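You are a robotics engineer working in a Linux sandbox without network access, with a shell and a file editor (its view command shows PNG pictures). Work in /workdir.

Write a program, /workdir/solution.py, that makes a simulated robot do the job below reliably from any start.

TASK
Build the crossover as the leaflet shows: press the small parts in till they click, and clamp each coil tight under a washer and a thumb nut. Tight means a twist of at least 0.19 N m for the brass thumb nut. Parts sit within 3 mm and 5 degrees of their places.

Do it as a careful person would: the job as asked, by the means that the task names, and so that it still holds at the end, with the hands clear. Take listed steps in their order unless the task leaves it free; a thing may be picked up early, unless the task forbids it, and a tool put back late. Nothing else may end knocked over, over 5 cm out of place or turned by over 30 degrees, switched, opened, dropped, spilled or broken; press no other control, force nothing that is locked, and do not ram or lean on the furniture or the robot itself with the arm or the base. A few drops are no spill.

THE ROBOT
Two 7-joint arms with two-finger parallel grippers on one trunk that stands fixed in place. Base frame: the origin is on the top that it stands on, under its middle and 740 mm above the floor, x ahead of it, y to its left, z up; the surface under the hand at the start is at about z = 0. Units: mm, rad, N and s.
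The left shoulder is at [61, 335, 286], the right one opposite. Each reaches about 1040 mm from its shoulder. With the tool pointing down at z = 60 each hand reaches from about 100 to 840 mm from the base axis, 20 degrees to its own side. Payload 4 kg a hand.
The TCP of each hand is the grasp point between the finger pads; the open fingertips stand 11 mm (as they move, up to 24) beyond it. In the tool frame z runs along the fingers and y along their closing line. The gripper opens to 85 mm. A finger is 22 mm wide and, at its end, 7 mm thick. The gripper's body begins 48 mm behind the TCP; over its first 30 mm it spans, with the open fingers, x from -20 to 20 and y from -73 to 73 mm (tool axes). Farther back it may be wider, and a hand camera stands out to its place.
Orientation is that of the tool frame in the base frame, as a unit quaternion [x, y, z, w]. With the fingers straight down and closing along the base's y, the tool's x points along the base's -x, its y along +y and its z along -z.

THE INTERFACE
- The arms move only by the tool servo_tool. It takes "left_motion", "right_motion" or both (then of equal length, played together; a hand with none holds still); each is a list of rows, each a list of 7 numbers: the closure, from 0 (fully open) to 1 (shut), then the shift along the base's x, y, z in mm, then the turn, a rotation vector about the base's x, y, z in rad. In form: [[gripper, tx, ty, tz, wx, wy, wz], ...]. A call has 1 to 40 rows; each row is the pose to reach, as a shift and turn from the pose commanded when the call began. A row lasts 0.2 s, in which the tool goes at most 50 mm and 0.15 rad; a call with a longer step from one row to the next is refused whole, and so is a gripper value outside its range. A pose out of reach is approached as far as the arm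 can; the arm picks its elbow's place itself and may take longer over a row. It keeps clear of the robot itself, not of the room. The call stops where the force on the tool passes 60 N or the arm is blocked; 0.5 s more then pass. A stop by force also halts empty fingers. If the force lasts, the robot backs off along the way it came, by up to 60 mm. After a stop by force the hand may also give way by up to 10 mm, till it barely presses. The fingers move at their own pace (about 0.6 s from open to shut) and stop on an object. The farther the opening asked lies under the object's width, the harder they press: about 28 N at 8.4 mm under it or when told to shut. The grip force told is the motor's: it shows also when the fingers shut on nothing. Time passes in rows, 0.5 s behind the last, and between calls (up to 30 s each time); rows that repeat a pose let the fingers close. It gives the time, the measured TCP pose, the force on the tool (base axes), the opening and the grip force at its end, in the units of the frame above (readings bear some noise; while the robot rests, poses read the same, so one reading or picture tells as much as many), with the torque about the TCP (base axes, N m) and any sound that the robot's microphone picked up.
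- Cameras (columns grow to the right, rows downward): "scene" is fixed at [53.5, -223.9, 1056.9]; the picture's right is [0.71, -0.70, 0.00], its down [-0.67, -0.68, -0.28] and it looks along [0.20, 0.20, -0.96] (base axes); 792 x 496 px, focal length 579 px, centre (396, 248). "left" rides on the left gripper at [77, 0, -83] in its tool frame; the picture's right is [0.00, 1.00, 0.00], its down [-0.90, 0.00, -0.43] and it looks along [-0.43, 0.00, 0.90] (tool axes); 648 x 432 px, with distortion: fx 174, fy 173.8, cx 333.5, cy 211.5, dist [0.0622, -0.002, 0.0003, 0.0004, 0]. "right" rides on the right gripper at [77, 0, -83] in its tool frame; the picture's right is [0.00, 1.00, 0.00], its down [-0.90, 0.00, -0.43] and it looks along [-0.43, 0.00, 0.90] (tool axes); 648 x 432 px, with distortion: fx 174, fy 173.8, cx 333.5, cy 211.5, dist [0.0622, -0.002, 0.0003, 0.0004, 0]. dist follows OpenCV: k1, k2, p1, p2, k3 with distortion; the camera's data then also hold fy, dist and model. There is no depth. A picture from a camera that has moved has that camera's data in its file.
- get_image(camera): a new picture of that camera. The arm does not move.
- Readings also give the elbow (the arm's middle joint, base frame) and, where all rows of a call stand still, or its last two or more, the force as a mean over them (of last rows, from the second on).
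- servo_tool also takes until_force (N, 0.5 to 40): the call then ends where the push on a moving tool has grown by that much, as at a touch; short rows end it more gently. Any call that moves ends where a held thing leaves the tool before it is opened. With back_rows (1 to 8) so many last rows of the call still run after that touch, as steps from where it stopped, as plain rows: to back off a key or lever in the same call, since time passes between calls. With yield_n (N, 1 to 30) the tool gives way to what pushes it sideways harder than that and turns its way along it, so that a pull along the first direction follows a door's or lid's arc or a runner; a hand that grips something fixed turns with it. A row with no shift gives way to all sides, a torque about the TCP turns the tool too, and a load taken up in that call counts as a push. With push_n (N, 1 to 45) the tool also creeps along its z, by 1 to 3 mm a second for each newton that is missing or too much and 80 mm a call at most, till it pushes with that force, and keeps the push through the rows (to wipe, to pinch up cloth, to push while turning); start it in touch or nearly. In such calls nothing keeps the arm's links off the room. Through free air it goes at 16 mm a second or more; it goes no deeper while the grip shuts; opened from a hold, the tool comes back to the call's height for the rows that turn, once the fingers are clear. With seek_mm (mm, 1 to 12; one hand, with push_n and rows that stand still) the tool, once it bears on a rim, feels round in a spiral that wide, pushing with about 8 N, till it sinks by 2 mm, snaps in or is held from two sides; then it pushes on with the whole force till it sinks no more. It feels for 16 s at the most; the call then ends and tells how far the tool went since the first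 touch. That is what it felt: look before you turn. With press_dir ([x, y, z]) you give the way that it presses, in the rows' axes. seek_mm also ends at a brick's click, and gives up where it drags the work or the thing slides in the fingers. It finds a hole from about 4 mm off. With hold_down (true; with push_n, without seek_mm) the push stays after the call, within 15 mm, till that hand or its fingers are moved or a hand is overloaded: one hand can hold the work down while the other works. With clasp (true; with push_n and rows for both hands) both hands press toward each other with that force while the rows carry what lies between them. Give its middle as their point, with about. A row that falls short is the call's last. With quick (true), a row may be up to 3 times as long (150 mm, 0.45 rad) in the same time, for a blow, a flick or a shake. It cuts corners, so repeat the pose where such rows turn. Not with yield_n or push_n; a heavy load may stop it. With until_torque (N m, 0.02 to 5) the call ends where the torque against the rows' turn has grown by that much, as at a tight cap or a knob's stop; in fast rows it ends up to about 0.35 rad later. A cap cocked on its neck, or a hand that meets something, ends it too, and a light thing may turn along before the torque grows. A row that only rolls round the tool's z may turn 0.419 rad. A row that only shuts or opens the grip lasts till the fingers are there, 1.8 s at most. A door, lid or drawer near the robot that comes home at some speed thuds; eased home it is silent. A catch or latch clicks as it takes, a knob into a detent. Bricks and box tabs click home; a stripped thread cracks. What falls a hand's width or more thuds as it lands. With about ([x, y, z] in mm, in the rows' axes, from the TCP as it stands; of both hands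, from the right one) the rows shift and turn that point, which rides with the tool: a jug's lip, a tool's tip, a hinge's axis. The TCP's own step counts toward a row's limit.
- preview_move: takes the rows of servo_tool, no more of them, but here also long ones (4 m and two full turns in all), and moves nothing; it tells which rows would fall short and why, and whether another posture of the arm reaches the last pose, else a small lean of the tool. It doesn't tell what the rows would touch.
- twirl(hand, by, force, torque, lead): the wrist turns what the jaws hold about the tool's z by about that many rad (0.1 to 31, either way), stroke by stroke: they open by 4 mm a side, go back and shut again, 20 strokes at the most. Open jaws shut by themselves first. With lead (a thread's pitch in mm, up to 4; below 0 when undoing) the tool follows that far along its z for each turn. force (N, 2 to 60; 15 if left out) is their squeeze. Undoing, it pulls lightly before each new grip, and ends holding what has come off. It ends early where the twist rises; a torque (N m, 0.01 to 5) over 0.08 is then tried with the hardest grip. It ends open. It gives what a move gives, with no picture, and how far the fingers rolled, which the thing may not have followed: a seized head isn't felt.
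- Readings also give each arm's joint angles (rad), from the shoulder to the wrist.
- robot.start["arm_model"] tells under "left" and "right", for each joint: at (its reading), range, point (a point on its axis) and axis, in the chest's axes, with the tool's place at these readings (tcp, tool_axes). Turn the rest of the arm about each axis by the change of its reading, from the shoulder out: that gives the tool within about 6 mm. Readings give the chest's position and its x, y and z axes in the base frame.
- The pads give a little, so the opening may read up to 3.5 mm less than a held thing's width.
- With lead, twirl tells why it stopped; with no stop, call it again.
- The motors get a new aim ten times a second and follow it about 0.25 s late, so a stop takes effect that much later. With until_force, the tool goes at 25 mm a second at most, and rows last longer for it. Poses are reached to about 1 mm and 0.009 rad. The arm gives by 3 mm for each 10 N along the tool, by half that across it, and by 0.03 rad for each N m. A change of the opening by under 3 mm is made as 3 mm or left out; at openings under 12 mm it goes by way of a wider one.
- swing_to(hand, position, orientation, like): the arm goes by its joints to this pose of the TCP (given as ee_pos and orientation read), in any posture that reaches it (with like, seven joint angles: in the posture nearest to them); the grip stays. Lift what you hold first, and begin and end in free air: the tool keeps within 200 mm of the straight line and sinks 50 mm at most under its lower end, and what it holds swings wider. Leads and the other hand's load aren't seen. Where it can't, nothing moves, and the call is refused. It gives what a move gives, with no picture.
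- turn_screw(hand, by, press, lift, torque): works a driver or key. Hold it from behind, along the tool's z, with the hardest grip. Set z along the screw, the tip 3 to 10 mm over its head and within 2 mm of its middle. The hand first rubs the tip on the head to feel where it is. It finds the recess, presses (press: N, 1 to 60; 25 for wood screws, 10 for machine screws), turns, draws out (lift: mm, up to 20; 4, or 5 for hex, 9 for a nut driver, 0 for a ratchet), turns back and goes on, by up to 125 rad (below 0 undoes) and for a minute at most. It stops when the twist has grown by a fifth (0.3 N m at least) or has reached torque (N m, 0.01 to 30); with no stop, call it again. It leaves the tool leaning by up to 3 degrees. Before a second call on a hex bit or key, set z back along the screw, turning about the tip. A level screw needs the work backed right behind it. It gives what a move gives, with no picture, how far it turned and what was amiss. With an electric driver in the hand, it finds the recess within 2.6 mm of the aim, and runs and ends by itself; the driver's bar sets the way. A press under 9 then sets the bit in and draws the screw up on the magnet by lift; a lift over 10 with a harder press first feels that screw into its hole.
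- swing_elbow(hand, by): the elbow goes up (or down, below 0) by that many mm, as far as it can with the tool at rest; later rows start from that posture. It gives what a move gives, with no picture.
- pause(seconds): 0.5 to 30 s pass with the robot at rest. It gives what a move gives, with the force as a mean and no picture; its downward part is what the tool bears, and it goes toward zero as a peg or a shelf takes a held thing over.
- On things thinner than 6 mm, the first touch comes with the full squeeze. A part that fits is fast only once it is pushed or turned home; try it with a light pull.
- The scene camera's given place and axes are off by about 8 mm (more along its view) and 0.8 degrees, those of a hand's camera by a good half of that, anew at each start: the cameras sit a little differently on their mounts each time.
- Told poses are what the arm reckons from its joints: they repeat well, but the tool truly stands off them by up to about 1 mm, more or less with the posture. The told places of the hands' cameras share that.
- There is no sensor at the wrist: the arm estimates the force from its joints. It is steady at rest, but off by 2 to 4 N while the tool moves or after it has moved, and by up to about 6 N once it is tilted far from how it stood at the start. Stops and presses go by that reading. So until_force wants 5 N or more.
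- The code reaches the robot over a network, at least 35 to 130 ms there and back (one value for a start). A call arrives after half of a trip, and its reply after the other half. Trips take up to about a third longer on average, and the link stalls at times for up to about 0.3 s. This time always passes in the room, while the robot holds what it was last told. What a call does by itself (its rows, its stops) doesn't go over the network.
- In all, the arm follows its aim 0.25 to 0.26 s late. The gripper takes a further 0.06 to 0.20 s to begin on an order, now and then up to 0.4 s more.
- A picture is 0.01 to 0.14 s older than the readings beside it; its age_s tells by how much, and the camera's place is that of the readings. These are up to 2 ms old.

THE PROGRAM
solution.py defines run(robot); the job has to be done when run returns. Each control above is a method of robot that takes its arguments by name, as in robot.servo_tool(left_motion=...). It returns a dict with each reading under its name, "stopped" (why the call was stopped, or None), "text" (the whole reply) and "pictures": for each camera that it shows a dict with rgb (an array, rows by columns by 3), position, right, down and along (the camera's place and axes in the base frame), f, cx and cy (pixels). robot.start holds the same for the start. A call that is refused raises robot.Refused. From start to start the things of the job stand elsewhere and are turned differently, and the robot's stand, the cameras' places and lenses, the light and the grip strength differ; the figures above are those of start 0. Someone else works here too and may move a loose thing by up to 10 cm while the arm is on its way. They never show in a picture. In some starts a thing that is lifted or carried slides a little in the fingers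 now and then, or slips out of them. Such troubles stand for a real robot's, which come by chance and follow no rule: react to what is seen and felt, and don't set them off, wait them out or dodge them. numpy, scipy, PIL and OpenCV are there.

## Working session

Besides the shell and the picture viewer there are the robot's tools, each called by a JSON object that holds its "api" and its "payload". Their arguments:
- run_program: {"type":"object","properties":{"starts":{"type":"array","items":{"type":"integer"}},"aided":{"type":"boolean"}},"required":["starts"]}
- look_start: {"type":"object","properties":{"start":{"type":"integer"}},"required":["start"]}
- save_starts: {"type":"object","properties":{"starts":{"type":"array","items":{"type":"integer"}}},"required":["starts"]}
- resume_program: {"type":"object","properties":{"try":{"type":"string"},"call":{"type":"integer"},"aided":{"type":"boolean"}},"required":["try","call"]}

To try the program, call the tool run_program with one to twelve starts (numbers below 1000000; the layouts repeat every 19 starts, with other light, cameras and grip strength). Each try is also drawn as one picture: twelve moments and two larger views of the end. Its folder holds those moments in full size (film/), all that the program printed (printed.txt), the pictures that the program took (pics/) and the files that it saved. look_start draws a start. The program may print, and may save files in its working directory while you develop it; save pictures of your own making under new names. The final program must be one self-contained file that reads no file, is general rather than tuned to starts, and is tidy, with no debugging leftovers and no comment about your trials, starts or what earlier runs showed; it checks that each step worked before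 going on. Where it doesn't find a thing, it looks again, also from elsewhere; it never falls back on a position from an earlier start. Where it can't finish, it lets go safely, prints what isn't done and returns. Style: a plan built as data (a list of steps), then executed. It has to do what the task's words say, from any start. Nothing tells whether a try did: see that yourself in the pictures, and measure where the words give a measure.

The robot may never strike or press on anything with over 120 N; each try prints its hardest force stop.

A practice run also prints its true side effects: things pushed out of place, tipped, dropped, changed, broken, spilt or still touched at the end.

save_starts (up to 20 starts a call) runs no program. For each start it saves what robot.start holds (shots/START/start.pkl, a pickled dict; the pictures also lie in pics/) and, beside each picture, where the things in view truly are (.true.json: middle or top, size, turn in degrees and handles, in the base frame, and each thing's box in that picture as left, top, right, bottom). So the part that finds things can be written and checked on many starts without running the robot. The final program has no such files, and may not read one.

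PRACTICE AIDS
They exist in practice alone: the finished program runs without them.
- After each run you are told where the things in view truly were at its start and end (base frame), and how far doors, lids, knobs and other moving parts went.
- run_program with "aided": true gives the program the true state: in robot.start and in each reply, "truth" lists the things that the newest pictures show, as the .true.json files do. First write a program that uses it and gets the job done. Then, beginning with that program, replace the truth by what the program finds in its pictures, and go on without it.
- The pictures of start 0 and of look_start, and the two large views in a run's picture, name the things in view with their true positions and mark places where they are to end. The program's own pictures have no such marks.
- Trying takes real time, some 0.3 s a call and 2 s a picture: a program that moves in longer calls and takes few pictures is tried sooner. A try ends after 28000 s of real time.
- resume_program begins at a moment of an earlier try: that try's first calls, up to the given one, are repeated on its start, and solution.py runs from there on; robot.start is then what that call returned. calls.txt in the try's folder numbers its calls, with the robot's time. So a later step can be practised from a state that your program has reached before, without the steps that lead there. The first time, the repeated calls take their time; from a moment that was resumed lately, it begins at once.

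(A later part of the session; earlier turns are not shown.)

```bash
cd /workdir && cat src/30_arm* src/40_vision*
```

```text
# ---------------------------------------------------------------- the robot's model

FULL_OPENING = 85.0
FINGER_HALF = 11.0
CAMERA_MOUNT = frame((77, 0, -83), spin((0, -1, 0), 0.445) @ spin(UP, np.pi / 2))
SHOULDERS = [column_solid(60, 330, 48, 340), column_solid(60, -330, 48, 340)]
ROBOT_SOLIDS = [column_solid(0, 0, 49, 70), box_solid(-130, 70, -29, 29, 93, 68), column_solid(-25, 0, 22, 1200),
                *SHOULDERS]


def fingertip(opening):
    """How far the fingertips stand beyond the TCP; they swing on a 57 mm link."""
    return np.sqrt(57.1 ** 2 - (opening / 2 - 4.9) ** 2) - 32.8


@functools.cache
def hand_balls(opening):
    """Balls that cover the fingers, the gripper, its camera and the wrist, in the tool frame."""
    tip, half = fingertip(opening), opening / 2
    knuckle, elbow = np.array([0, half + 21, tip - 48]), np.array([0, 50 + 0.25 * half, -64 - 0.5 * half])
    links = np.linspace(knuckle, elbow, 4)
    finger = np.vstack([
        with_radius(grid(np.linspace(-11, 11, 6), (half, half + 3.5, half + 7), (tip, tip - 7)), 0),
        with_radius(grid((-6, 0, 6), [half + 6], (tip - 15, tip - 23, tip - 31)), 6),
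        with_radius(grid((-10, 10), [half + 8], [tip - 45]), 10),
        with_radius(np.vstack([links + (x, 0, 0) for x in (-5, 5)]), 11)])
    return np.vstack([
        finger, finger * (1, -1, 1, 1),
        with_radius(grid([0], (-25, 0, 25), [-70]), 23),
        with_radius(grid([0], [0], [-122]), 43),
        with_radius(grid([0], [0], (-160, -200, -240, -280, -310)), 49),
        with_radius(grid([-48], (-12, 12), (-87, -111)), 12),
        with_radius(grid((72, 88), (-11, 11), [-95]), 17),
        with_radius(grid([58], (-26, 0, 26), [-152]), 24)])


class Chain:
    """One arm's joints."""
    UPPER_ARM, FOREARM, WRIST = 421, 314, 309

    def __init__(self, start, hand):
        model = start["arm_model"][hand]
        chest = frame(start["chest position"], np.array(start["chest axes"]).T)
        self.zero = np.array(model["at"])
        self.low, self.high = np.array(model["range"]).T
        self.points = np.c_[apply(chest, model["point"]), np.ones(7)]
        self.axes = unit(np.array(model["axis"]) @ chest[:3, :3].T)
        self.twists = np.zeros((7, 4, 4))
        self.twists[:, :3, :3] = np.cross(np.eye(3), self.axes[:, None])
        self.twists[:, :3, 3] = np.cross(self.points[:, :3], self.axes)
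        self.tool = chest @ frame(model["tcp"], np.array(model["tool_axes"]).T)
        self.shoulder = np.r_[self.points[0, :2], self.points[1, 2]]

    def forward(self, angles):
        """The tool frame, the joints' places and the joints' axes."""
        turns = (angles - self.zero)[:, None, None]
        links = np.eye(4) + np.sin(turns) * self.twists + (1 - np.cos(turns)) * (self.twists @ self.twists)
        links = np.array(list(itertools.accumulate(links, np.matmul)))
        places = (links @ self.points[..., None])[:, :3, 0]
        return links[-1] @ self.tool, places, (links[:, :3, :3] @ self.axes[..., None])[..., 0]

    def allows(self, angles):
        """Whether the joints keep off their limits, and the elbow and the wrist aren't straight."""
        inside = (angles > self.low + 0.06) & (angles < self.high - 0.06)
        return inside.all() and angles[3] > 0.35 and abs(angles[5]) > 0.12

    def reach(self, angles, target):
        """The angles for a nearby tool frame, with the least joint motion; None if there are none."""
        for _ in range(8):
            tool, places, axes = self.forward(angles)
            miss = np.concatenate([(target[:3, 3] - tool[:3, 3]) / 300, turn_between(tool[:3, :3], target[:3, :3])])
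            if np.abs(miss).max() < 0.004:
                return angles if self.allows(angles) else None
            jacobian = np.hstack([np.cross(axes, tool[:3, 3] - places) / 300, axes])
            change = jacobian @ np.linalg.solve(jacobian.T @ jacobian + 1e-5 * np.eye(6), miss)
            if np.abs(change).max() > 0.5:
                return None
            angles = angles + change
        return None

    def rough_postures(self, pose):
        """Nearly the angles for a pose with the elbow on top, the wrist either way round."""
        tool = tool_frame(pose)
        way = tool[:3, 3] - self.WRIST * tool[:3, 2] - self.shoulder
        span, upper, fore = np.linalg.norm(way), self.UPPER_ARM, self.FOREARM
        if not 262 < span < 722:
            return []
        lean = np.arccos(way[2] / span) - np.arccos((upper ** 2 + span ** 2 - fore ** 2) / (2 * upper * span))
        bend = np.arccos((span ** 2 - upper ** 2 - fore ** 2) / (2 * upper * fore))
        arm = [heading(way) * self.axes[0, 2], lean, 0, bend]
        straight, _, axes = self.forward(np.r_[arm, 0, 0, 0])
        basis = np.array([np.cross(axes[5], axes[4]), axes[5], axes[4]])
        turn = basis @ tool[:3, :3] @ straight[:3, :3].T @ basis.T
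        twist, roll = heading(turn[:, 2]), np.arctan2(turn[2, 1], -turn[2, 0]) * np.sign(axes[4] @ axes[6])
        flex = np.arccos(np.clip(turn[2, 2], -1, 1))
        return [np.r_[arm, wrap(twist + flip), flex * np.cos(flip), wrap(roll + flip)] for flip in (0, np.pi)]

    def postures(self, pose):
        found = [self.reach(angles, tool_frame(pose)) for angles in self.rough_postures(pose)
                 if self.allows(angles) and abs(angles[4]) < 2.3]
        return [angles for angles in found if angles is not None]

    def upright(self, like, radius, height):
        """The posture with the fingers down at this radius and height, its first and last joints as given."""
        angles = self.rough_postures(np.r_[self.shoulder[:2] + (radius, 0), height, 0, 0, 0])[0]
        return np.r_[like[0], angles[1:6], like[6]]

    def link_balls(self, places):
        """Balls along the upper arm's outer half and the forearm."""
        shares = np.linspace(0, 1, 5)[:, None]
        return with_radius(np.vstack([places[a] + shares * (places[b] - places[a]) for a, b in ((2, 3), (3, 5))]), 62)

    def balls(self, angles):
        """Balls that cover the arm and its hand."""
        tool, places, _ = self.forward(angles)
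        hand = [[0, 0, -20, 65], [0, 0, -70, 78], [50, 0, -110, 65], *hand_balls(0)[hand_balls(0)[:, 3] > 40]]
        return np.vstack([self.link_balls(places), moved_balls(np.array(hand), tool)])
# ---------------------------------------------------------------- pictures

# Chroma is log(blue / green) + i log(red / green), less the bench's. Hues: direction from grey, reach, least strength.
GREY = 0.15 - 0.11j
HUES = {"blue": (-0.75, 0.4, 0.15), "green": (-2.43, 0.13, 0.33), "yellow": (3.0, 0.2, 0.27),
        "brass": (2.92, 0.24, 0.22), "orange": (2.38, 0.17, 0.35), "red": (1.66, 0.25, 0.2)}


class View:
    """A hand camera's picture, with the tool frame at which it was taken."""

    def __init__(self, picture, tcp, opening, mount, bench):
        self.rgb = np.ascontiguousarray(picture["rgb"], np.uint8)
        told = Rotation.from_matrix(np.array([picture[k] for k in ("right", "down", "along")]).T)
        self.tool = frame(tcp, told.as_matrix() @ CAMERA_MOUNT[:3, :3].T)
        self.opening, self.mount, self.bench = opening, mount, bench
        self.focal = np.array([picture["f"], picture.get("fy", picture["f"])])
        self.centre = np.array([picture["cx"], picture["cy"]]) - 0.5
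        self.dist = np.array(picture.get("dist", np.zeros(5)), float)

    @property
    def eye(self):
        return (self.tool @ self.mount)[:3, 3]

    def project(self, points):
        local = apply(inverse(self.tool @ self.mount), points)
        depth = np.maximum(local[..., 2], 1e-3)
        x, y = local[..., 0] / depth, local[..., 1] / depth
        k1, k2, p1, p2, k3 = self.dist
        r2 = np.minimum(x * x + y * y, 10)
        gain = 1 + r2 * (k1 + r2 * (k2 + r2 * k3))
        bent = [x * gain + 2 * p1 * x * y + p2 * (r2 + 2 * x * x),
                y * gain + 2 * p2 * x * y + p1 * (r2 + 2 * y * y)]
        return np.clip(np.stack(bent, axis=-1) * self.focal + self.centre, -5000, 5000)

    def sample(self, pixels, image=None):
        """The picture's values at a two-dimensional array of pixels."""
        image = self.rgb if image is None else image
        return cv2.remap(image, pixels.astype(np.float32), None, cv2.INTER_LINEAR).astype(np.float32)

    def share_of(self, colour, pixels):
        return self.sample(pixels, self.colours[colour]) / 255

    def colours(self):
        """How much each pixel has of each colour, up to 255; the bench's tan serves as the white balance."""
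        logs = np.log(self.rgb + np.float32(3))
        light = logs.mean(axis=2)
        logs = cv2.GaussianBlur(logs, (0, 0), 0.6) - np.log(self.bench + 3, dtype=np.float32)
        chroma = logs[..., 2] - logs[..., 1] + 1j * (logs[..., 0] - logs[..., 1])
        strength, hue = np.abs(chroma - GREY), np.angle(chroma - GREY)
        maps = {name: ramp(strength, least, least + 0.15) * ramp(np.abs(wrap(hue - middle)), reach + 0.12, reach)
                for name, (middle, reach, least) in HUES.items()}
        lighter = light - cv2.medianBlur((light * 40).astype(np.uint8), 61) / np.float32(40)
        maps["plain"] = ramp(np.abs(chroma), 0.06, 0.12) * ramp(strength, 0.25, 0.16)
        maps["white"] = maps["plain"] * ramp(lighter, 0.05, 0.25)
        maps["coil"] = np.maximum(maps["orange"], maps["plain"] - maps["white"])
        for name, reach in (("blue", 9), ("yellow", 9), ("red", 9), ("brass", 25)):
            near = cv2.dilate(cv2.blur(maps[name], (3, 3)), np.ones((reach, reach), np.uint8))
            maps[name] = np.maximum(maps[name], np.minimum(near, maps["white"]))  # glare and lettering
        return {name: (255 * values).round().astype(np.uint8) for name, values in maps.items()}

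    def open_mask(self):
        """1 where the hand itself doesn't block the view."""
        mask = np.ones(self.rgb.shape[:2], np.uint8)
        mask[:3] = mask[-3:] = mask[:, :3] = mask[:, -3:] = 0
        tip, half = fingertip(self.opening), self.opening / 2
        pieces = [grid((-22, 22), (-75, 75), (-48, -80))]
        for side in (-1, 1):
            pad = grid((-12, 12), (half - 0.7, half + 8), (tip + 1, tip - 38))
            knuckle = grid((-14, 14), (half + 2, half + 29), (tip - 35, tip - 52))
            links = np.vstack([knuckle, grid((-21, 21), (5, 75), [-60])])
            pieces += [piece * (1, side, 1) for piece in (pad, np.vstack([pad[::2] + (0, 3, 0), knuckle]), links)]
        for piece in pieces:
            hull = cv2.convexHull(self.project(apply(self.tool, piece)).round().astype(np.int32))
            cv2.fillConvexPoly(mask, hull, 0)
        return mask


def plan_points(origin, x_range, y_range, z, step):
    """A level grid of points in a frame, rows along y."""
    x, y = np.meshgrid(np.arange(*x_range, step), np.arange(*y_range, step))
    return apply(origin, np.dstack([x, y, np.full(x.shape, z)]))


def peak(values):
    """The index of the highest value of each row, between samples too."""
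    rows = np.arange(len(values))
    index = np.clip(values.argmax(axis=1), 1, values.shape[1] - 2)
    before, top, after = (values[rows, index + k] for k in (-1, 0, 1))
    return index + np.clip(0.5 * (after - before) / np.maximum(2 * top - before - after, 1e-6), -1, 1)


def find_board(views):
    """The rough frame of the green board, its front toward the robot; None if it isn't seen."""
    step = 4
    points = plan_points(np.eye(4), (-100, 900), (-600, 600), BOARD_TOP, step)
    green = np.zeros(points.shape[:2], np.float32)
    for view in views:
        red, middle, blue = np.moveaxis(view.rgb.astype(np.float32), 2, 0)
        score = np.clip(((middle - np.maximum(red, blue)) / (middle + 20) - 0.04) / 0.1, 0, 1)
        green = np.maximum(green, view.sample(view.project(points), score))
    patch = plan_points(np.eye(4), (-180, 181), (-180, 181), 0, step)
    best = (0.45, None)
    for yaw in np.radians(np.arange(0, 180, 1.5)):
        outside = (np.abs(patch @ spin(UP, yaw))[..., :2] - BOARD_HALF).max(axis=2)
        inner, rim = outside < 0, (outside >= 0) & (outside < 24)
        score = cv2.filter2D(green, -1, (inner / inner.sum() - rim / rim.sum()).astype(np.float32))
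        if score.max() > best[0]:
            middle = points.reshape(-1, 3)[score.argmax()]
            away = middle @ level(yaw + np.pi / 2) > 0
            best = (score.max(), level_frame(*middle[:2], 0, yaw if away else yaw + np.pi))
    return best[1]


def board_lines():
    """Points on the board's white rings and pale rim, with their normals and weights."""
    circle = ring(1, 0, 60)
    points = [circle * radius + (x, y, BOARD_TOP) for x, y, radius in PRINTED_RINGS]
    normals = [circle, circle]
    along = np.linspace(-0.97, 0.97, 30)[:, None]
    for normal in ring(1, 0, 4):
        points.append((normal + along * np.cross(UP, normal)) * (*BOARD_HALF, 0) + BOARD_TOP * UP)
        normals.append(np.tile(normal, (len(along), 1)))
    return np.vstack(points), np.vstack(normals), np.repeat([1.0, 0.5], 120)


def match_lines(view, board):
    """The board's frame in this view alone, by trying shifts and turns round the given one."""
    points = board_lines()[0]
    bright = cv2.morphologyEx(view.rgb.min(axis=2), cv2.MORPH_TOPHAT, np.ones((7, 7), np.uint8)) * view.open_mask
    response = cv2.GaussianBlur(np.minimum(bright, 60).astype(np.float32), (0, 0), 1.2)
    for span, step in ((20, 2.5), (3, 1)):
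        steps, tries = np.arange(-span, span + 0.1, step), []
        for yaw, z in grid(steps[::2] / 300, steps):
            turned, shifts = board @ level_frame(0, 0, 0, yaw), grid(steps, steps, [z])
            score = view.sample(view.project(apply(turned, points) + shifts[:, None]), response).mean(axis=1)
            tries.append((score.max(), frame(shifts[score.argmax()]) @ turned))
        board = max(tries, key=lambda t: t[0])[1]
    return board


def measure_lines(view, board, reach):
    """Where the board's lines lie in the picture: their indices, pixels and pixel normals."""
    points, normals, _ = board_lines()
    pixels = view.project(apply(board, points))
    along = view.project(apply(board, points + 0.2 * np.cross(UP, normals))) - pixels
    along /= np.linalg.norm(along, axis=1, keepdims=True) + 1e-9
    across = along[:, ::-1] * (1, -1)
    offsets = np.arange(-reach - 3, reach + 3.1, 0.25)
    line = pixels[:, None] + across[:, None] * offsets[:, None]
    grey = view.rgb.min(axis=2).astype(np.float32)
    profile = sum(view.sample(line + k * along[:, None], grey) for k in (-1, 0, 1)) / 3
    profile = cv2.GaussianBlur(profile, (13, 1), 2.0)
    before, middle, after = profile[:, :-24], profile[:, 12:-12], profile[:, 24:]
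    index = peak(middle - (before + after) / 2)
    height = (middle - np.maximum(before, after))[np.arange(len(index)), index.round().astype(int)]
    found = pixels + across * (index * 0.25 - reach)[:, None]
    good = (height > 14) & (np.abs(index * 0.25 - reach) < reach - 0.2)
    good &= view.sample(line, view.open_mask).all(axis=1)
    return np.flatnonzero(good), found[good], across[good]


def line_misses(view, board, lines):
    points, _, weights = board_lines()
    index, pixels, across = lines
    return ((view.project(apply(board, points[index])) - pixels) * across).sum(axis=1) * weights[index]


def calibrate(views, board):
    """Fits a camera's mount and the board's frame to its views; None if they don't agree."""
    seen = [match_lines(view, board) for view in views]
    spread = np.array([6, 6, 8, 0.01, 0.01, 0.01, 50, 50, 0.7, 0.2])

    def unpack(x):
        for view in views:
            view.mount = CAMERA_MOUNT @ nudge(x[:6])
        return board @ level_frame(*x[6:])

    def misses(x):
        fitted = unpack(x)
        return np.concatenate([line_misses(view, fitted, found) for view, found in zip(views, lines)])

    x = np.zeros(10)
    for reach in (3, 2.5, 2):
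        lines = [measure_lines(view, guess, reach) for view, guess in zip(views, seen)]
        if sum(len(index) for index, _, _ in lines) < 40 * len(views):
            return None
        for loss in ("soft_l1", "cauchy"):
            x = least_squares(lambda x: np.r_[misses(x), x / spread], x, loss=loss, f_scale=0.5, x_scale=spread).x
        seen = [unpack(x)] * len(views)
    return (views[0].mount, seen[0]) if np.median(np.abs(misses(x))) < 0.45 else None
```

```bash
cd /workdir && cat src/50_hand* src/55_world*
```

```text
# ---------------------------------------------------------------- driving a hand

HOVER = 36
SWING_STAGE = np.array([1.2, 1.2, 1.2, 1.2, 1.6, 1.2, 3.2])


class Failure(Exception):
    """The job can't go on."""


class Trouble(Failure):
    """Something didn't work this time; the step may be tried again."""


class Refusal(Trouble):
    """The robot refused a call, and nothing moved."""


class Hand:
    """One arm with its gripper and camera. The rig holds the newest readings."""

    def __init__(self, rig, name):
        self.rig, self.name = rig, name
        self.side = 1 if name == "left" else -1
        self.chain = Chain(rig.readings, name)
        self.aim_opening(self.opening)
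        self.aim = self.tool  # the frame from which the next rows count
        self.mount = CAMERA_MOUNT
        self.bench = None    # the bench's colour as its camera sees it
        self.board = None    # the board's frame as this arm reckons it
        self.part = None     # what it holds
        self.held = None     # that part's frame in the tool frame
        self.origin = None   # and where it was taken from
        self.berth = None    # its posture while the other hand works

    def reading(self, what):
        return self.rig.readings[f"{self.name}_{what}"]

    @property
    def tool(self):
        return frame(self.reading("ee_pos"), Rotation.from_quat(self.reading("orientation")).as_matrix())

    @property
    def pose(self):
        return tool_pose(self.tool)

    @property
    def angles(self):
        return np.array(self.reading("joint angles"))

    @property
    def opening(self):
        return self.reading("grip_width")

    @property
    def other(self):
        return next(hand for hand in self.rig.hands if hand is not self)

    @property
    def parked(self):
        return self.berth is not None and np.linalg.norm(self.tool - self.chain.forward(self.berth)[0]) < 15

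    def give_up_part(self):
        """Notes that the held part is about where the hand had it last, and gives it."""
        part, self.part = self.part, None
        part.place, part.doubted = self.tool @ self.held, True
        return part

    def look(self):
        picture = self.rig.robot.get_image(camera=self.name)["pictures"][self.name]
        return View(picture, self.tool[:3, 3], self.opening, self.mount, self.bench)

    def call(self, control, target=None, **arguments):
        """Calls a control that moves this hand; rows count from its target, or from where it stopped."""
        reply = self.rig.call(control, **arguments)
        self.aim = self.tool if reply["stopped"] or target is None else target
        if self.part and self.opening < min(self.part.kind.size) - 4:
            part = self.give_up_part()
            part.place[2, 3] = 0
            raise Trouble(f"the {part.kind.name} slipped out of the fingers")
        return reply

    def servo(self, poses, **options):
        targets = [tool_frame(pose) for pose in poses]
        rows = [[self.closure, *(target[:3, 3] - self.aim[:3, 3]).tolist(),
                 *turn_between(self.aim[:3, :3], target[:3, :3]).tolist()] for target in targets]
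        return self.call("servo_tool", targets[-1], **{f"{self.name}_motion": rows}, **options)

    def rows_to(self, pose, step):
        start = tool_pose(self.aim)
        poses = between([start, facing_like(pose, start)], step)
        return [poses[first:first + 20] for first in range(0, len(poses), 20)]

    def check(self, reply):
        if reply["stopped"]:
            raise Trouble(f"the {self.name} hand stopped: {reply['stopped']}")

    def go(self, pose, step=22.0):
        """Goes straight to a pose through free air."""
        for _ in range(3):
            for poses in self.rows_to(pose, step):
                self.check(self.servo(poses))
            if np.linalg.norm(self.pose[:3] - pose[:3]) < 1.3:
                return
            self.aim = self.tool
        if np.linalg.norm(self.pose[:3] - pose[:3]) > 4:
            raise Trouble(f"the {self.name} hand fell short")

    def swing(self, angles, tool=None):
        """Goes by the joints to a posture, in stages that keep it on the straight line between the angles."""
        count = 1 + int(np.abs((angles - self.angles) / SWING_STAGE).max())
        stages = np.linspace(self.angles, angles, 1 + count)[1:]
        targets = [self.chain.forward(stage)[0] for stage in stages]
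        targets[-1] = targets[-1] if tool is None else tool
        for stage, target in zip(stages, targets):
            try:
                reply = self.call("swing_to", target, hand=self.name, position=target[:3, 3].tolist(),
                                  orientation=Rotation.from_matrix(target[:3, :3]).as_quat().tolist(),
                                  like=stage.tolist())
            except Refusal:
                for step in np.linspace(self.angles, stage, 7)[1:-1]:
                    self.go(tool_pose(self.chain.forward(step)[0]))
                self.go(tool_pose(target))
            else:
                self.check(reply)

    def drive(self, route, opening=None):
        """Follows a route; an empty hand may take another opening once it has risen."""
        if route.rise[2] > self.pose[2] + 1:
            self.go(route.rise)
        if opening is not None:
            self.set_opening(opening)
        for angles in route.postures[:-1]:
            self.swing(angles)
        self.swing(route.postures[-1], tool_frame(route.above))
        if route.goal[2] < route.above[2] - 1:
            self.go(route.goal)

    def feel_to(self, pose, force=10, step=4.0):
        """Goes down to a nearby pose but stops at a touch, and then doesn't press; tells whether it touched."""
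        if any(self.servo(poses, until_force=force)["stopped"] for poses in self.rows_to(pose, step)):
            return True
        held_up = self.pose[2] > pose[2] + 2
        if held_up:
            self.servo([self.pose])
        return held_up

    def aim_opening(self, opening):
        """Sets the opening that the next rows ask for."""
        self.closure = float(np.clip(1 - opening / FULL_OPENING, 0, 1))

    def set_opening(self, opening):
        self.aim_opening(opening)
        self.servo([tool_pose(self.aim)])

    def grips(self, width):
        """Shuts the fingers, and tells whether they stopped on something of this width."""
        self.set_opening(0)
        return -3.6 < self.opening - width < 1.6

    def rise(self, by=HOVER):
        for poses in self.rows_to(raised(self.pose, by), 12.0):
            self.check(self.servo(poses))


class Rig:
    def __init__(self, robot):
        self.robot, self.readings = robot, robot.start
        self.clicked = False  # whether a part was heard to click since this was last cleared
        self.hands = [Hand(self, name) for name in ("left", "right")]

    def call(self, control, **arguments):
        try:
            self.readings = getattr(self.robot, control)(**arguments)
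        except self.robot.Refused as refusal:
            raise Refusal(f"{control} was refused: {refusal}") from None
        self.clicked |= any(word in str(self.readings.get("heard")) for word in ("snap", "click"))
        return self.readings

# ---------------------------------------------------------------- the bench and its parts

BENCH_TOP = np.array([[0.0, 0.0, 1.0, 0.0]])
PART_NORMALS = np.vstack([ALL_ROUND, spin(UP, np.pi / 8).dot(ring(1, 0, 8).T).T])


class Part:
    def __init__(self, kind, place, awkward=False, doubted=False):
        self.kind, self.place = kind, place
        self.awkward = awkward  # whether it lies on the board or leans on something
        self.doubted = doubted  # whether it has to be looked for before it is taken
        self.fitting = None     # where it is fitted, once it is

    @property
    def middle(self):
        return self.place[:3, 3]

    def solid(self):
        return moved_solid(solid_round(outer_points(self.kind), PART_NORMALS), self.place)


def part_balls(kind):
    points = outer_points(kind)
    points = points if kind.shape == "block" else points[::3]
    return np.vstack([with_radius(points, 0), with_radius(points * (0, 1, 1), 0), [0, 0, 0, min(kind.size) / 2]])


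def leaflet_points(leaflet, half=LEAFLET_HALF):
    return apply(leaflet, [(x, y, z) for x in (-half, half) for y, z in LEAFLET_PROFILE])


def fitting_solids(step):
    """A stud, a socket, or a clip's two cradles and two end posts."""
    (x, y, _), top = step.seat, FITTING_TOPS[step.fitting]
    length, width = np.array(step.kind.size[:2]) / 2
    if step.kind.shape == "disc":
        return [column_solid(x, y, 3.5, top)]
    if step.kind.shape == "block":
        return [box_solid(x - length, x + length, y - width, y + width, top)]
    return [box_solid(x + side * start, x + side * end, y - half, y + half, top) for side in (-1, 1)
            for start, end, half in ((length - 8.5, length - 2.5, width + 3.5), (length, length + 3, 3.5))]


class World:
    """What is known of the bench. Till the leaflet is measured, it gets all the room it may take."""

    def __init__(self, board):
        self.board, self.parts = board, []
        self.leaflet, self.leaflet_half = board @ frame((0, 195, 0)), LEAFLET_HALF + 100
        self.fixed = ROBOT_SOLIDS + [moved_solid(box_solid(*box), board) for box in BENCH_BOXES]
        self.fittings = {step.fitting: [moved_solid(solid, board) for solid in fitting_solids(step)] for step in PLAN}

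    def loose(self, kind=None):
        return [part for part in self.parts if part.fitting is None and kind in (None, part.kind)]

    def missing(self):
        return Counter(step.kind for step in PLAN) - Counter(part.kind for part in self.parts)

    def furniture(self):
        face = (0, LEAFLET_PROFILE[0][1] - LEAFLET_PROFILE[1][1], LEAFLET_PROFILE[1][0] - LEAFLET_PROFILE[0][0])
        normals = np.vstack([ALL_ROUND, grid((-200, 0, 200), [0], [0]) + face]) @ self.leaflet[:3, :3].T
        return self.fixed + [solid_round(leaflet_points(self.leaflet, self.leaflet_half), normals)]

    def solids(self, without=None, fitting=""):
        """Everything but the bench top; a part, or a fitting with what is on it, may be left out."""
        fittings = [solid for name, solids in self.fittings.items() if name != fitting for solid in solids]
        parts = [part.solid() for part in self.parts if part is not without and part.fitting != fitting]
        return self.furniture() + fittings + parts

    def screens(self):
        """What may hide a loose part from a camera."""
        return Obstacles(self.furniture() + [part.solid() for part in self.parts if part.fitting])

    def on_board(self, point):
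        return np.all(np.abs(apply(inverse(self.board), point)[:2]) < BOARD_HALF)

    def support(self, points):
        """The height of the bench, or of the board or plate on it, under each point."""
        x, y, _ = np.moveaxis(apply(inverse(self.board), points), -1, 0)
        return np.max([top * ((x0 < x) & (x < x1) & (y0 < y) & (y < y1))
                       for x0, x1, y0, y1, top in BENCH_BOXES if top <= BOARD_TOP], axis=0)

    def ground(self, step):
        """A grid of points on the work area."""
        points = plan_points(self.board, WORK_AREA[:2], WORK_AREA[2:], 0, step)
        points[..., 2] = self.support(points)
        return points
```

```bash
cd /workdir && cat src/57_parts* src/58_fallen*
```

```text
# ---------------------------------------------------------------- finding the parts

Sighting = namedtuple("Sighting", "score part")
PLAN_STEP = 2.5
STILL_THERE, SEEN = 0.3, 0.4  # the scores that confirm a known part and add a new one
DOUBTED, UNSEEN = 0.42, 1.5  # the scores of a known part that isn't confirmed, and of one out of view


def bench_colour(views, board):
    points = apply(board, np.vstack([grid(range(-260, -150, 6), range(-150, 60, 6), [0]),
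                                     grid(range(-150, 260, 6), range(-200, -125, 6), [0])]))
    samples = []
    for view in views:
        pixels = view.project(points)[None]
        samples.append(view.sample(pixels)[view.sample(pixels, view.open_mask) > 0])
    samples = np.vstack(samples) + 1
    return np.median(samples / samples[:, 1:2], axis=0) * np.median(samples[:, 1])


def plan_view(views, points, names, hidden=None, widest=1.05):
    """Some colour maps at a grid of points, blended from the views that see them most steeply."""
    total, weights = np.zeros((*points.shape[:2], len(names)), np.float32), np.full(points.shape[:2], 1e-6)
    for view in views:
        steepness = unit(view.eye - points)[..., 2]
        inside = steepness > np.cos(widest)
        if not inside.any():
            continue
        window = np.ix_(inside.any(axis=1), inside.any(axis=0))
        pixels = view.project(points[window])
        weight = view.sample(pixels, view.open_mask) * (inside * steepness ** 6)[window]
        if hidden:
            some = points[window][::4, ::4]
            free = hidden.in_sight(view.eye, some.reshape(-1, 3) + 5 * UP).reshape(some.shape[:2])
            weight *= cv2.resize(free.astype(np.float32), weight.shape[::-1]) > 0.99
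        total[window] += np.dstack([view.share_of(name, pixels) * weight for name in names])
        weights[window] += weight
    return dict(zip(names, np.moveaxis(total / weights[..., None].astype(np.float32), 2, 0)))


def match_shape(plan, reach, outside, yaws):
    """For each point of a plan view, how well a shape stands out from its rim there, and at which yaw."""
    cells = np.ceil(reach / PLAN_STEP + 4) * PLAN_STEP
    patch = plan_points(np.eye(4), (-cells, cells + 1), (-cells, cells + 1), 0, PLAN_STEP)
    scores = []
    for yaw in yaws:
        distance = outside(patch @ spin(UP, yaw))
        inner, rim = distance < 0, (distance > 2) & (distance < 9)
        scores.append(cv2.filter2D(plan, -1, (inner / inner.sum() - rim / rim.sum()).astype(np.float32)))
    return np.max(scores, axis=0), np.asarray(yaws)[np.argmax(scores, axis=0)]


def find_leaflet(world, views):
    """The frame of the standing leaflet, from the white margin along its foot; None if it isn't seen."""
    def outside(points):
        return np.where(points[..., 1] > 10, 99, np.maximum(np.abs(points[..., 0]) - LEAFLET_HALF, -points[..., 1]))

    points = plan_points(world.board, (-400, 400), (92, 270), 0, PLAN_STEP)
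    plan = plan_view(views, points, ["plain"], widest=1.25)["plain"]
    scores, yaws = match_shape(plan, LEAFLET_HALF, outside, np.arange(-0.3, 0.3, 0.01))
    best = np.unravel_index(scores.argmax(), scores.shape)
    foot = frame(points[best], world.board[:3, :3] @ spin(UP, yaws[best]))
    return foot @ frame((0, -LEAFLET_PROFILE[0][0] - 4, 0)) if scores[best] > 0.3 else None


def prism_edges(corners, low, high):
    """Rows for points on an upright prism's edges: place, stretch of edge, and the normals of the two faces."""
    sides = np.roll(corners, -1, axis=0) - corners
    normals = unit(np.cross(sides, UP))
    lines = [(corner + z * UP, side, normal, up * UP)
             for corner, side, normal in zip(corners, sides, normals) for z, up in ((low, -1), (high, 1))]
    lines += [(corner + low * UP, (high - low) * UP, before, after)
              for corner, before, after in zip(corners, np.roll(normals, 1, axis=0), normals)]
    rows = []
    for start, stretch, *faces in lines:
        count = int(np.ceil(np.linalg.norm(stretch) / 3))
        rows += [(start + stretch * (k + 0.5) / count, stretch / count, *faces) for k in range(count)]
    return np.array(rows)


@functools.cache
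def part_edges(kind):
    x, y, z = np.array(kind.size) / 2
    if kind.shape == "block":
        return prism_edges(np.array([(-x, -y, 0), (x, -y, 0), (x, y, 0), (-x, y, 0)]), -z, z)
    if kind.shape == "tube":
        bands = [(point * y + side * (x - FUSE_CAP) * UP, np.cross(UP, point) * 2, point, point)
                 for point in ring(1, 0, 24) for side in (-1, 1) if kind == FUSE]
        return np.array([*prism_edges(ring(y, 0, 24), -x, x), *bands])[..., ::-1]
    hole = [(point * HOLE_RADIUS + side * z * UP, np.cross(UP, point) * 4, side * UP, side * UP)
            for point in ring(1, 0, 16) for side in (-1, 1)]
    return np.vstack([prism_edges(ring(x, 0, 40), -z + NUT_HUB * (kind == NUT), z), hole])


def visible_lines(kind, eye):
    """What an eye in a part's frame sees of it: points, their stretches, ways outward and kinds of line."""
    points, stretches, first, second = np.moveaxis(part_edges(kind), 1, 0)
    facing = [((eye - points) * face).sum(axis=1) > 0 for face in (first, second)]
    outline = facing[0] ^ facing[1]
    shown = outline | facing[0] & facing[1] & (np.abs((first * second).sum(axis=1) - 0.75) > 0.245)
    lines = [points[shown], stretches[shown], (first + second)[shown], np.where(outline, "outline", "crease")[shown]]
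    if kind.pitch:
        pins = np.vstack([pin_points(kind, out) for out in (2.5, 4, 5.5, 7)])
        pins = pins[Obstacles([solid_round(body_points(kind) * 1.1, ALL_ROUND)]).in_sight(eye, pins)]
        more = [pins, np.tile(3 * UP, (len(pins), 1)), pins * (1, 0, 0), np.full(len(pins), "pin")]
        lines = [np.concatenate(pair) for pair in zip(lines, more)]
    return lines


def line_evidence(view, kind, place, moves, reach):
    """For each line of a part in a view: its weight, how it shifts with the moves, and the evidence across it."""
    points, stretches, outward, sorts = visible_lines(kind, apply(inverse(place), view.eye))
    pixels = view.project(apply(place, points))
    along = 10 * (view.project(apply(place, points + stretches / 10)) - pixels)
    lengths = np.linalg.norm(along, axis=1) + 1e-6
    along /= lengths[:, None]
    across = along[:, ::-1] * (1, -1)
    across *= np.sign(((view.project(apply(place, points + outward / 10)) - pixels) * across).sum(axis=1))[:, None]
    shifts = np.array([10 * ((view.project(apply(place @ nudge(move / 10), points)) - pixels) * across).sum(axis=1)
                       for move in moves])
    span = int(4 * reach * np.abs(shifts).sum(axis=0).max().clip(0, 40)) + 16
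    line = pixels[:, None] + across[:, None] * np.arange(-span, span + 1)[:, None] / 4
    shade = np.sqrt(sum(view.sample(line + k * along[:, None]) for k in (-0.8, 0, 0.8)) / 3)
    shade = cv2.GaussianBlur(shade, (9, 1), 1.5)
    colour = view.share_of(kind.colour, line)

    def beside(values, by):
        return np.roll(values, by, axis=1), np.roll(values, -by, axis=1)

    step = np.linalg.norm(np.subtract(*beside(shade, 2)), axis=2)
    step = step / (step + 1.0)
    evidence = 2 * (step - cv2.GaussianBlur(step, (33, 1), 8))
    inside, outside = beside(cv2.blur(colour, (9, 1)), 6)
    evidence += 0.7 * (inside - outside) * (sorts == "outline")[:, None]
    ridge = np.linalg.norm(np.median([np.zeros_like(shade)] + [shade - side for side in beside(shade, 7)], axis=0), axis=2)
    evidence = np.where((sorts == "pin")[:, None], 3 * ridge / (ridge + 0.6) - 1, evidence)
    clear = cv2.erode(view.sample(line, view.open_mask), np.ones((1, 13), np.uint8))
    return lengths * clear[:, span], shifts, evidence * clear


def fit_part(views, kind, place, moves, stiffness=0.0):
    """Moves a part, by up to these moves in its own frame, till its lines match; gives the score and the place."""
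    moves = np.array(moves, float)
    tries = grid(*[np.linspace(-1, 1, {1: 21, 2: 15, 3: 11, 4: 7}.get(len(moves), 5))] * len(moves))
    moved, score = np.zeros(len(moves)), 0.0
    for reach in (1, 0.3, 0.1):
        total, weight = np.zeros(len(tries)), 1e-6
        for view in views:
            weights, shifts, evidence = line_evidence(view, kind, place, moves, reach)
            index = np.clip(4 * reach * tries @ shifts + evidence.shape[1] / 2, 0, evidence.shape[1] - 1).astype(int)
            total += evidence[np.arange(len(weights)), index] @ weights
            weight += weights.sum()
        best = np.argmax(total / weight - stiffness * np.linalg.norm(moved + reach * tries, axis=1))
        moved, score = moved + reach * tries[best], total[best] / weight
        place = place @ nudge(reach * tries[best] @ moves)
    return score, place


def moves_of(kind, axes, shifts, turns):
    """Shifts along and turns about these axes in a part's frame, without those that wouldn't show."""
    moves = [np.r_[by * axis, 0, 0, 0] for axis, by in zip(axes, shifts) if by]
    return moves + [np.r_[0, 0, 0, by * axis] for axis, by in zip(axes, turns) if by and abs(axis @ round_axis(kind)) < 0.9]


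def best_views(views, kind, place, hidden):
    """The few views that show a part at this place best."""
    corners, ranked = apply(place, body_points(kind)), []
    for view in views:
        way = view.eye - place[:3, 3]
        share, detail = view.sample(view.project(corners)[None], view.open_mask).mean(), way[2] / (way @ way)
        central = -unit(way) @ (view.tool @ view.mount)[:3, 2] > 0.6
        if central and share > 0.6 and detail > 1 / 650 and hidden.in_sight(view.eye, place[None, :3, 3] + 8 * UP)[0]:
            ranked.append((share ** 3 * detail, view))
    ranked.sort(key=lambda pair: -pair[0])
    return [view for rank, view in ranked[:3] if rank > 0.3 * ranked[0][0]]


def guesses(world, views, kinds):
    """Where the plan view shows the colour and the outline of a part that lies the usual way: rough parts."""
    ground, names = world.ground(PLAN_STEP), sorted({kind.colour for kind in kinds})
    plans = {z: plan_view(views, ground + z * UP, names, world.screens()) for z in (10, 22)}
    for kind in kinds:
        half = np.abs(lying_turn(kind)) @ kind.size / 2

        def outside(points):
            if kind.shape == "disc":
                return np.linalg.norm(points, axis=2) - half[0]
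            return (np.abs(points) - half)[..., :2].max(axis=2)

        plan = plans[10 if half[2] < 10 else 22][kind.colour]
        yaws = np.arange(1 if kind.shape == "disc" else 12) * np.pi / 12
        scores, yaws = match_shape(plan, np.hypot(*half[:2]), outside, yaws)
        peaks = (scores > 0.35) & (scores == cv2.dilate(scores, np.ones((11, 11), np.uint8)))
        for point, yaw in zip(ground[peaks], yaws[peaks]):
            for flip in (0, np.pi) if kind.pitch else [0]:
                turn = world.board[:3, :3] @ spin(UP, yaw + flip) @ lying_turn(kind)
                yield Part(kind, frame(point + half[2] * UP, turn))


def sliding(kind, place, shift, turn=0.0):
    """The moves of a part that stays on what it lies on."""
    return moves_of(kind, place[:3, :3], (shift, shift, 0), (0, 0, turn))


def sight(views, part, hidden):
    """The score and the place of the best fit near a part's place; None if no view shows that place.
    The views may disagree by the little that the arms misjudge."""
    views = best_views(views, part.kind, part.place, hidden)
    if not views:
        return None
    place = fit_part(views, part.kind, part.place, sliding(part.kind, part.place, 6, 0.2))[1]
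    scores = [fit_part([view], part.kind, place, sliding(part.kind, place, 2))[0] for view in views]
    return np.average(scores, weights=(3, 2, 1)[:len(views)]), place


def overlaps(part, others):
    core = with_radius(apply(part.place, part_balls(part.kind)[:, :3] * 0.6), 0)
    return any(np.linalg.norm(other.middle - part.middle) < 60 and Obstacles([other.solid()]).clearance(core) < 0
               for other in others)


def best_reading(found, kinds):
    """From scored parts that may overlap, those that together explain the most, at most one for each wanted kind."""
    sites = []
    for score, part in sorted(found, key=lambda pair: -pair[0]):
        site = next((site for site in sites if overlaps(part, [site[0][1]])), None)
        if site is None:
            sites.append(site := [])
        site.append((score, part))
    # A fuse's outline also fits on a resistor, but not the other way round.
    sites = [[pair for pair in site if pair[1].kind != FUSE or all(part.kind != RESISTOR for _, part in site)]
             for site in sites]
    table = [[next((pair for pair in site if pair[1].kind == kind), (0, None)) for site in sites] for kind in kinds]
    gains = np.array([[max(0, score - 0.2) for score, _ in row] for row in table]).reshape(len(kinds), len(sites))
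    return [table[row][column][1] for row, column in zip(*linear_sum_assignment(-gains)) if gains[row, column]]


def update_parts(world, views, skip=None):
    """Takes in what these views show: known parts are followed or put in doubt, and new ones are added
    that lie the usual way beside the board. No new parts are looked for of the kind to skip."""
    hidden, found = world.screens(), []

    def in_the_open(part):
        return hidden.clearance(with_radius([part.middle], 0)) > 2 and not world.on_board(part.middle)

    for part in world.loose():
        seen = None if part.awkward else sight(views, part, hidden)
        if seen is None:
            found.append(Sighting(DOUBTED if part.doubted else UNSEEN, part))
        elif seen[0] > STILL_THERE:
            part.place, part.doubted = seen[1], False
            found.append(Sighting(seen[0] + 0.04, part))
        else:
            part.doubted = True
            found.append(Sighting(DOUBTED, part))
    for part in guesses(world, views, [kind for kind in dict.fromkeys(step.kind for step in PLAN) if kind != skip]):
        seen = in_the_open(part) and sight(views, part, hidden)
        if seen and seen[0] > SEEN:
            leans = np.ptp(world.support(apply(seen[1], 0.8 * body_points(part.kind)))) > 0
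            found.append(Sighting(seen[0], Part(part.kind, seen[1], awkward=leans, doubted=leans)))
    world.parts = [part for part in world.parts if part.fitting]
    world.parts += best_reading(found, list(world.missing().elements()))


def measure_carried(view, kind, held):
    """A carried part's frame in the fingers, which is new only where the picture clearly shows that it has slid.
    The picture gives the line of sight to the part, which has most likely come to that line by sinking."""
    place = view.tool @ held
    across = unit(np.cross(view.tool[:3, 1], place[:3, 3] - view.eye))
    way = across * (1, 1, 10)
    sinking = np.r_[place[:3, :3].T @ unit(way) * -np.sign(way[2]), 0, 0, 0]
    firm = fit_part([view], kind, place, [0.8 * sinking])[0]
    score, slid = fit_part([view], kind, place @ nudge(4 * sinking), [2.4 * sinking])
    return inverse(view.tool) @ slid if score > firm + 0.15 else held


# ---------------------------------------------------------------- finding a part that may lie in any way

LEAD, SURE = 0.5, 0.85  # the scores that are worth a close look, and that end a search
FLAT = 0.06  # what speaks for lying flat on the bench rather than nearly so


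def outline_of(view, points):
    return cv2.convexHull(view.project(points).round().astype(np.int32))


def unexplained(world, view, colour):
    """A view's map of a colour, without the hand, the leaflet's foot and the known parts that may show it."""
    foot, top = np.array(LEAFLET_PROFILE[:2])
    strip = [(x, *point) for x in (-27, 27) for point in (foot, foot + 0.3 * (top - foot))]
    known = [apply(world.leaflet @ frame((x, 0, 0)), strip) for x in range(-189, 190, 54)]
    known += [apply(part.place, body_points(part.kind)) for part in world.parts
              if part.kind.colour == colour or colour in ("coil", "orange", "white", "brass")]
    values = view.colours[colour] * view.open_mask
    for points in known:
        cv2.fillConvexPoly(values, outline_of(view, points), 0)
    return values.astype(np.float32) / 255


def traces(world, views, kind):
    """The points at which the views agree on an unexplained patch of a kind's colour, the strongest first."""
    step, heights = 3, np.arange(8, 41, 8)
    ground, colour = world.ground(step), "orange" if kind.colour == "coil" else kind.colour
    maps = [np.sqrt(cv2.GaussianBlur(unexplained(world, view, colour), (0, 0), 1)) for view in views]
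    plans = []
    for points in (ground + z * UP for z in heights):
        total, weights = 0, 0.2
        for view, values in zip(views, maps):
            way, pixels = (view.eye - points) / 200, view.project(points)
            weight = view.sample(pixels, view.open_mask) * way[..., 2] ** 3 / np.linalg.norm(way, axis=2) ** 5
            total, weights = total + weight * view.sample(pixels, values), weights + weight
        plans.append(cv2.GaussianBlur(total / weights, (0, 0), min(kind.size) / 3 / step))
    best = np.max(plans, axis=0)
    peaks = (best > 0.25) & (best == cv2.dilate(best, np.ones((11, 11), np.uint8)))
    points = ground[peaks] + heights[np.argmax(plans, axis=0)[peaks], None] * UP
    return list(points[np.argsort(-best[peaks])])


@functools.cache
def attitudes(kind):
    """Turns that are spread over all the ways in which a fallen part may come to rest."""
    pitches = {"tube": (0, 1, 2, 4), "block": (0, 1, 4), "disc": range(9 if kind == NUT else 5)}[kind.shape]
    angles = grid(np.arange(0, 16, 0.8), pitches, (0, 2, 4, 6) if kind.pitch else [0]) * np.pi / 8
    return Rotation.from_euler("ZYX", angles).as_matrix()


def filling(views, maps, kind, place, middles):
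    """How well the maps fill a part's outline and end there, with the part moved to each of these middles."""
    scores = []
    for view, values in zip(views, maps):
        centre = view.project(place[:3, 3]).round().astype(np.int32)
        outline = outline_of(view, apply(place, body_points(kind))) - centre
        reach = min(np.abs(outline).max() + 5, 150)
        inner = cv2.fillConvexPoly(np.zeros((2 * reach + 1,) * 2, np.float32), outline + reach, 1)
        rim = cv2.dilate(inner, np.ones((9, 9), np.uint8)) - inner
        window = cv2.getRectSubPix(values, (2 * reach + 81,) * 2, centre.tolist())
        response = cv2.matchTemplate(window, inner / inner.sum() - 0.7 * rim / (rim.sum() + 1), cv2.TM_CCORR)
        scores.append(view.sample(view.project(middles)[None] - centre + 40, response)[0])
    return np.mean(scores, axis=0)


def rough_places(world, views, maps, kind, point, count):
    """The few unlike places near a point at which a part's outline is filled best."""
    shifts = np.arange(-15, 16, 3)
    middles = point * (1, 1, 0) + grid(shifts, shifts, np.arange(6, 55, 3))
    room, ranked = middles[:, 2] - world.support(middles) + kind.size[0] / 4, []
    for turn in attitudes(kind):
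        sunk = room + underside(kind, frame((0, 0, 0), turn)) < 0
        scores = filling(views, maps, kind, frame(point, turn), middles) - sunk
        ranked.append((scores.max(), frame(middles[scores.argmax()], turn)))
    places, corners = [], body_points(kind)
    for _, place in sorted(ranked, key=lambda pair: -pair[0]):
        if all(cdist(apply(place, corners), apply(other, corners)).min(axis=1).max() > 4 for other in places):
            places.append(place)
        if len(places) == count:
            break
    return places


def can_lie(world, part):
    """Whether a part would rest on something there, and not be inside the furniture or another part."""
    edges = with_radius(apply(part.place, part_edges(part.kind)[:, 0]), 0)
    return (Obstacles(world.solids() + [BENCH_TOP]).clearance(edges) < 7 and not overlaps(part, world.parts)
            and Obstacles(world.furniture() + [BENCH_TOP]).clearance(with_radius([part.middle], 0)) > 2)


def fit_fallen(world, views, kind, point, count=6):
    """The sighting of a part that lies near a point in any way and at any height."""
    maps = [unexplained(world, view, kind.colour) for view in views]
    free = moves_of(kind, np.eye(3), [3] * 3, [0.2] * 3)

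    def best_fit(places):
        return max((fit_part(views, kind, place, free) for place in places), key=lambda fit: fit[0])

    score, place = best_fit(rough_places(world, views, maps, kind, point, count))
    rolls = range(4) if kind.pitch else (0, 2) if kind == NUT else [0]
    score, place = best_fit(place @ nudge([0, 0, 0, roll * np.pi / 2, 0, 0]) for roll in rolls)
    place = min((place @ nudge(np.r_[0, 0, 0, angle * round_axis(kind)]) for angle in np.arange(0, np.pi, 0.02)),
                key=lambda turned: abs(turned[2, 1]))
    flat = levelled(place)
    flat[2, 3] += world.support(flat[:3, 3]) - underside(kind, flat)
    flat_score, flat = fit_part(views, kind, flat, sliding(kind, flat, 3, 0.1))
    if flat_score + FLAT > score:
        score, part = flat_score + FLAT, Part(kind, flat, awkward=world.on_board(flat[:3, 3]))
    else:
        part = Part(kind, place, awkward=True)
    score += 0.5 * filling(views, maps, kind, part.place, [part.middle])[0]
    if kind.colour == "coil":  # its dark faces are like much else, its copper isn't
        copper = [unexplained(world, view, "orange") for view in views]
        score += 3 * min(filling(views, copper, kind, part.place, [part.middle])[0], 0.15) - 0.3
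    return Sighting(score * can_lie(world, part), part)


def leads(world, views, kind):
    """Where the views show something that may be a missing part of this kind, the likeliest first."""
    hidden, points = world.screens(), []
    for source in (traces(world, views, kind), [part.middle for part in guesses(world, views, [kind])]):
        fresh = (point for point in source if best_views(views, kind, frame(point), hidden)
                 and all(np.linalg.norm(point - other) > 18 for other in points + [p.middle for p in world.parts]))
        points.extend(itertools.islice(fresh, 7))
    found = [fit_fallen(world, best_views(views, kind, frame(point), hidden), kind, point, 2) for point in points]
    return [part.middle for score, part in sorted(found, key=lambda seen: -seen.score) if score > LEAD]
```

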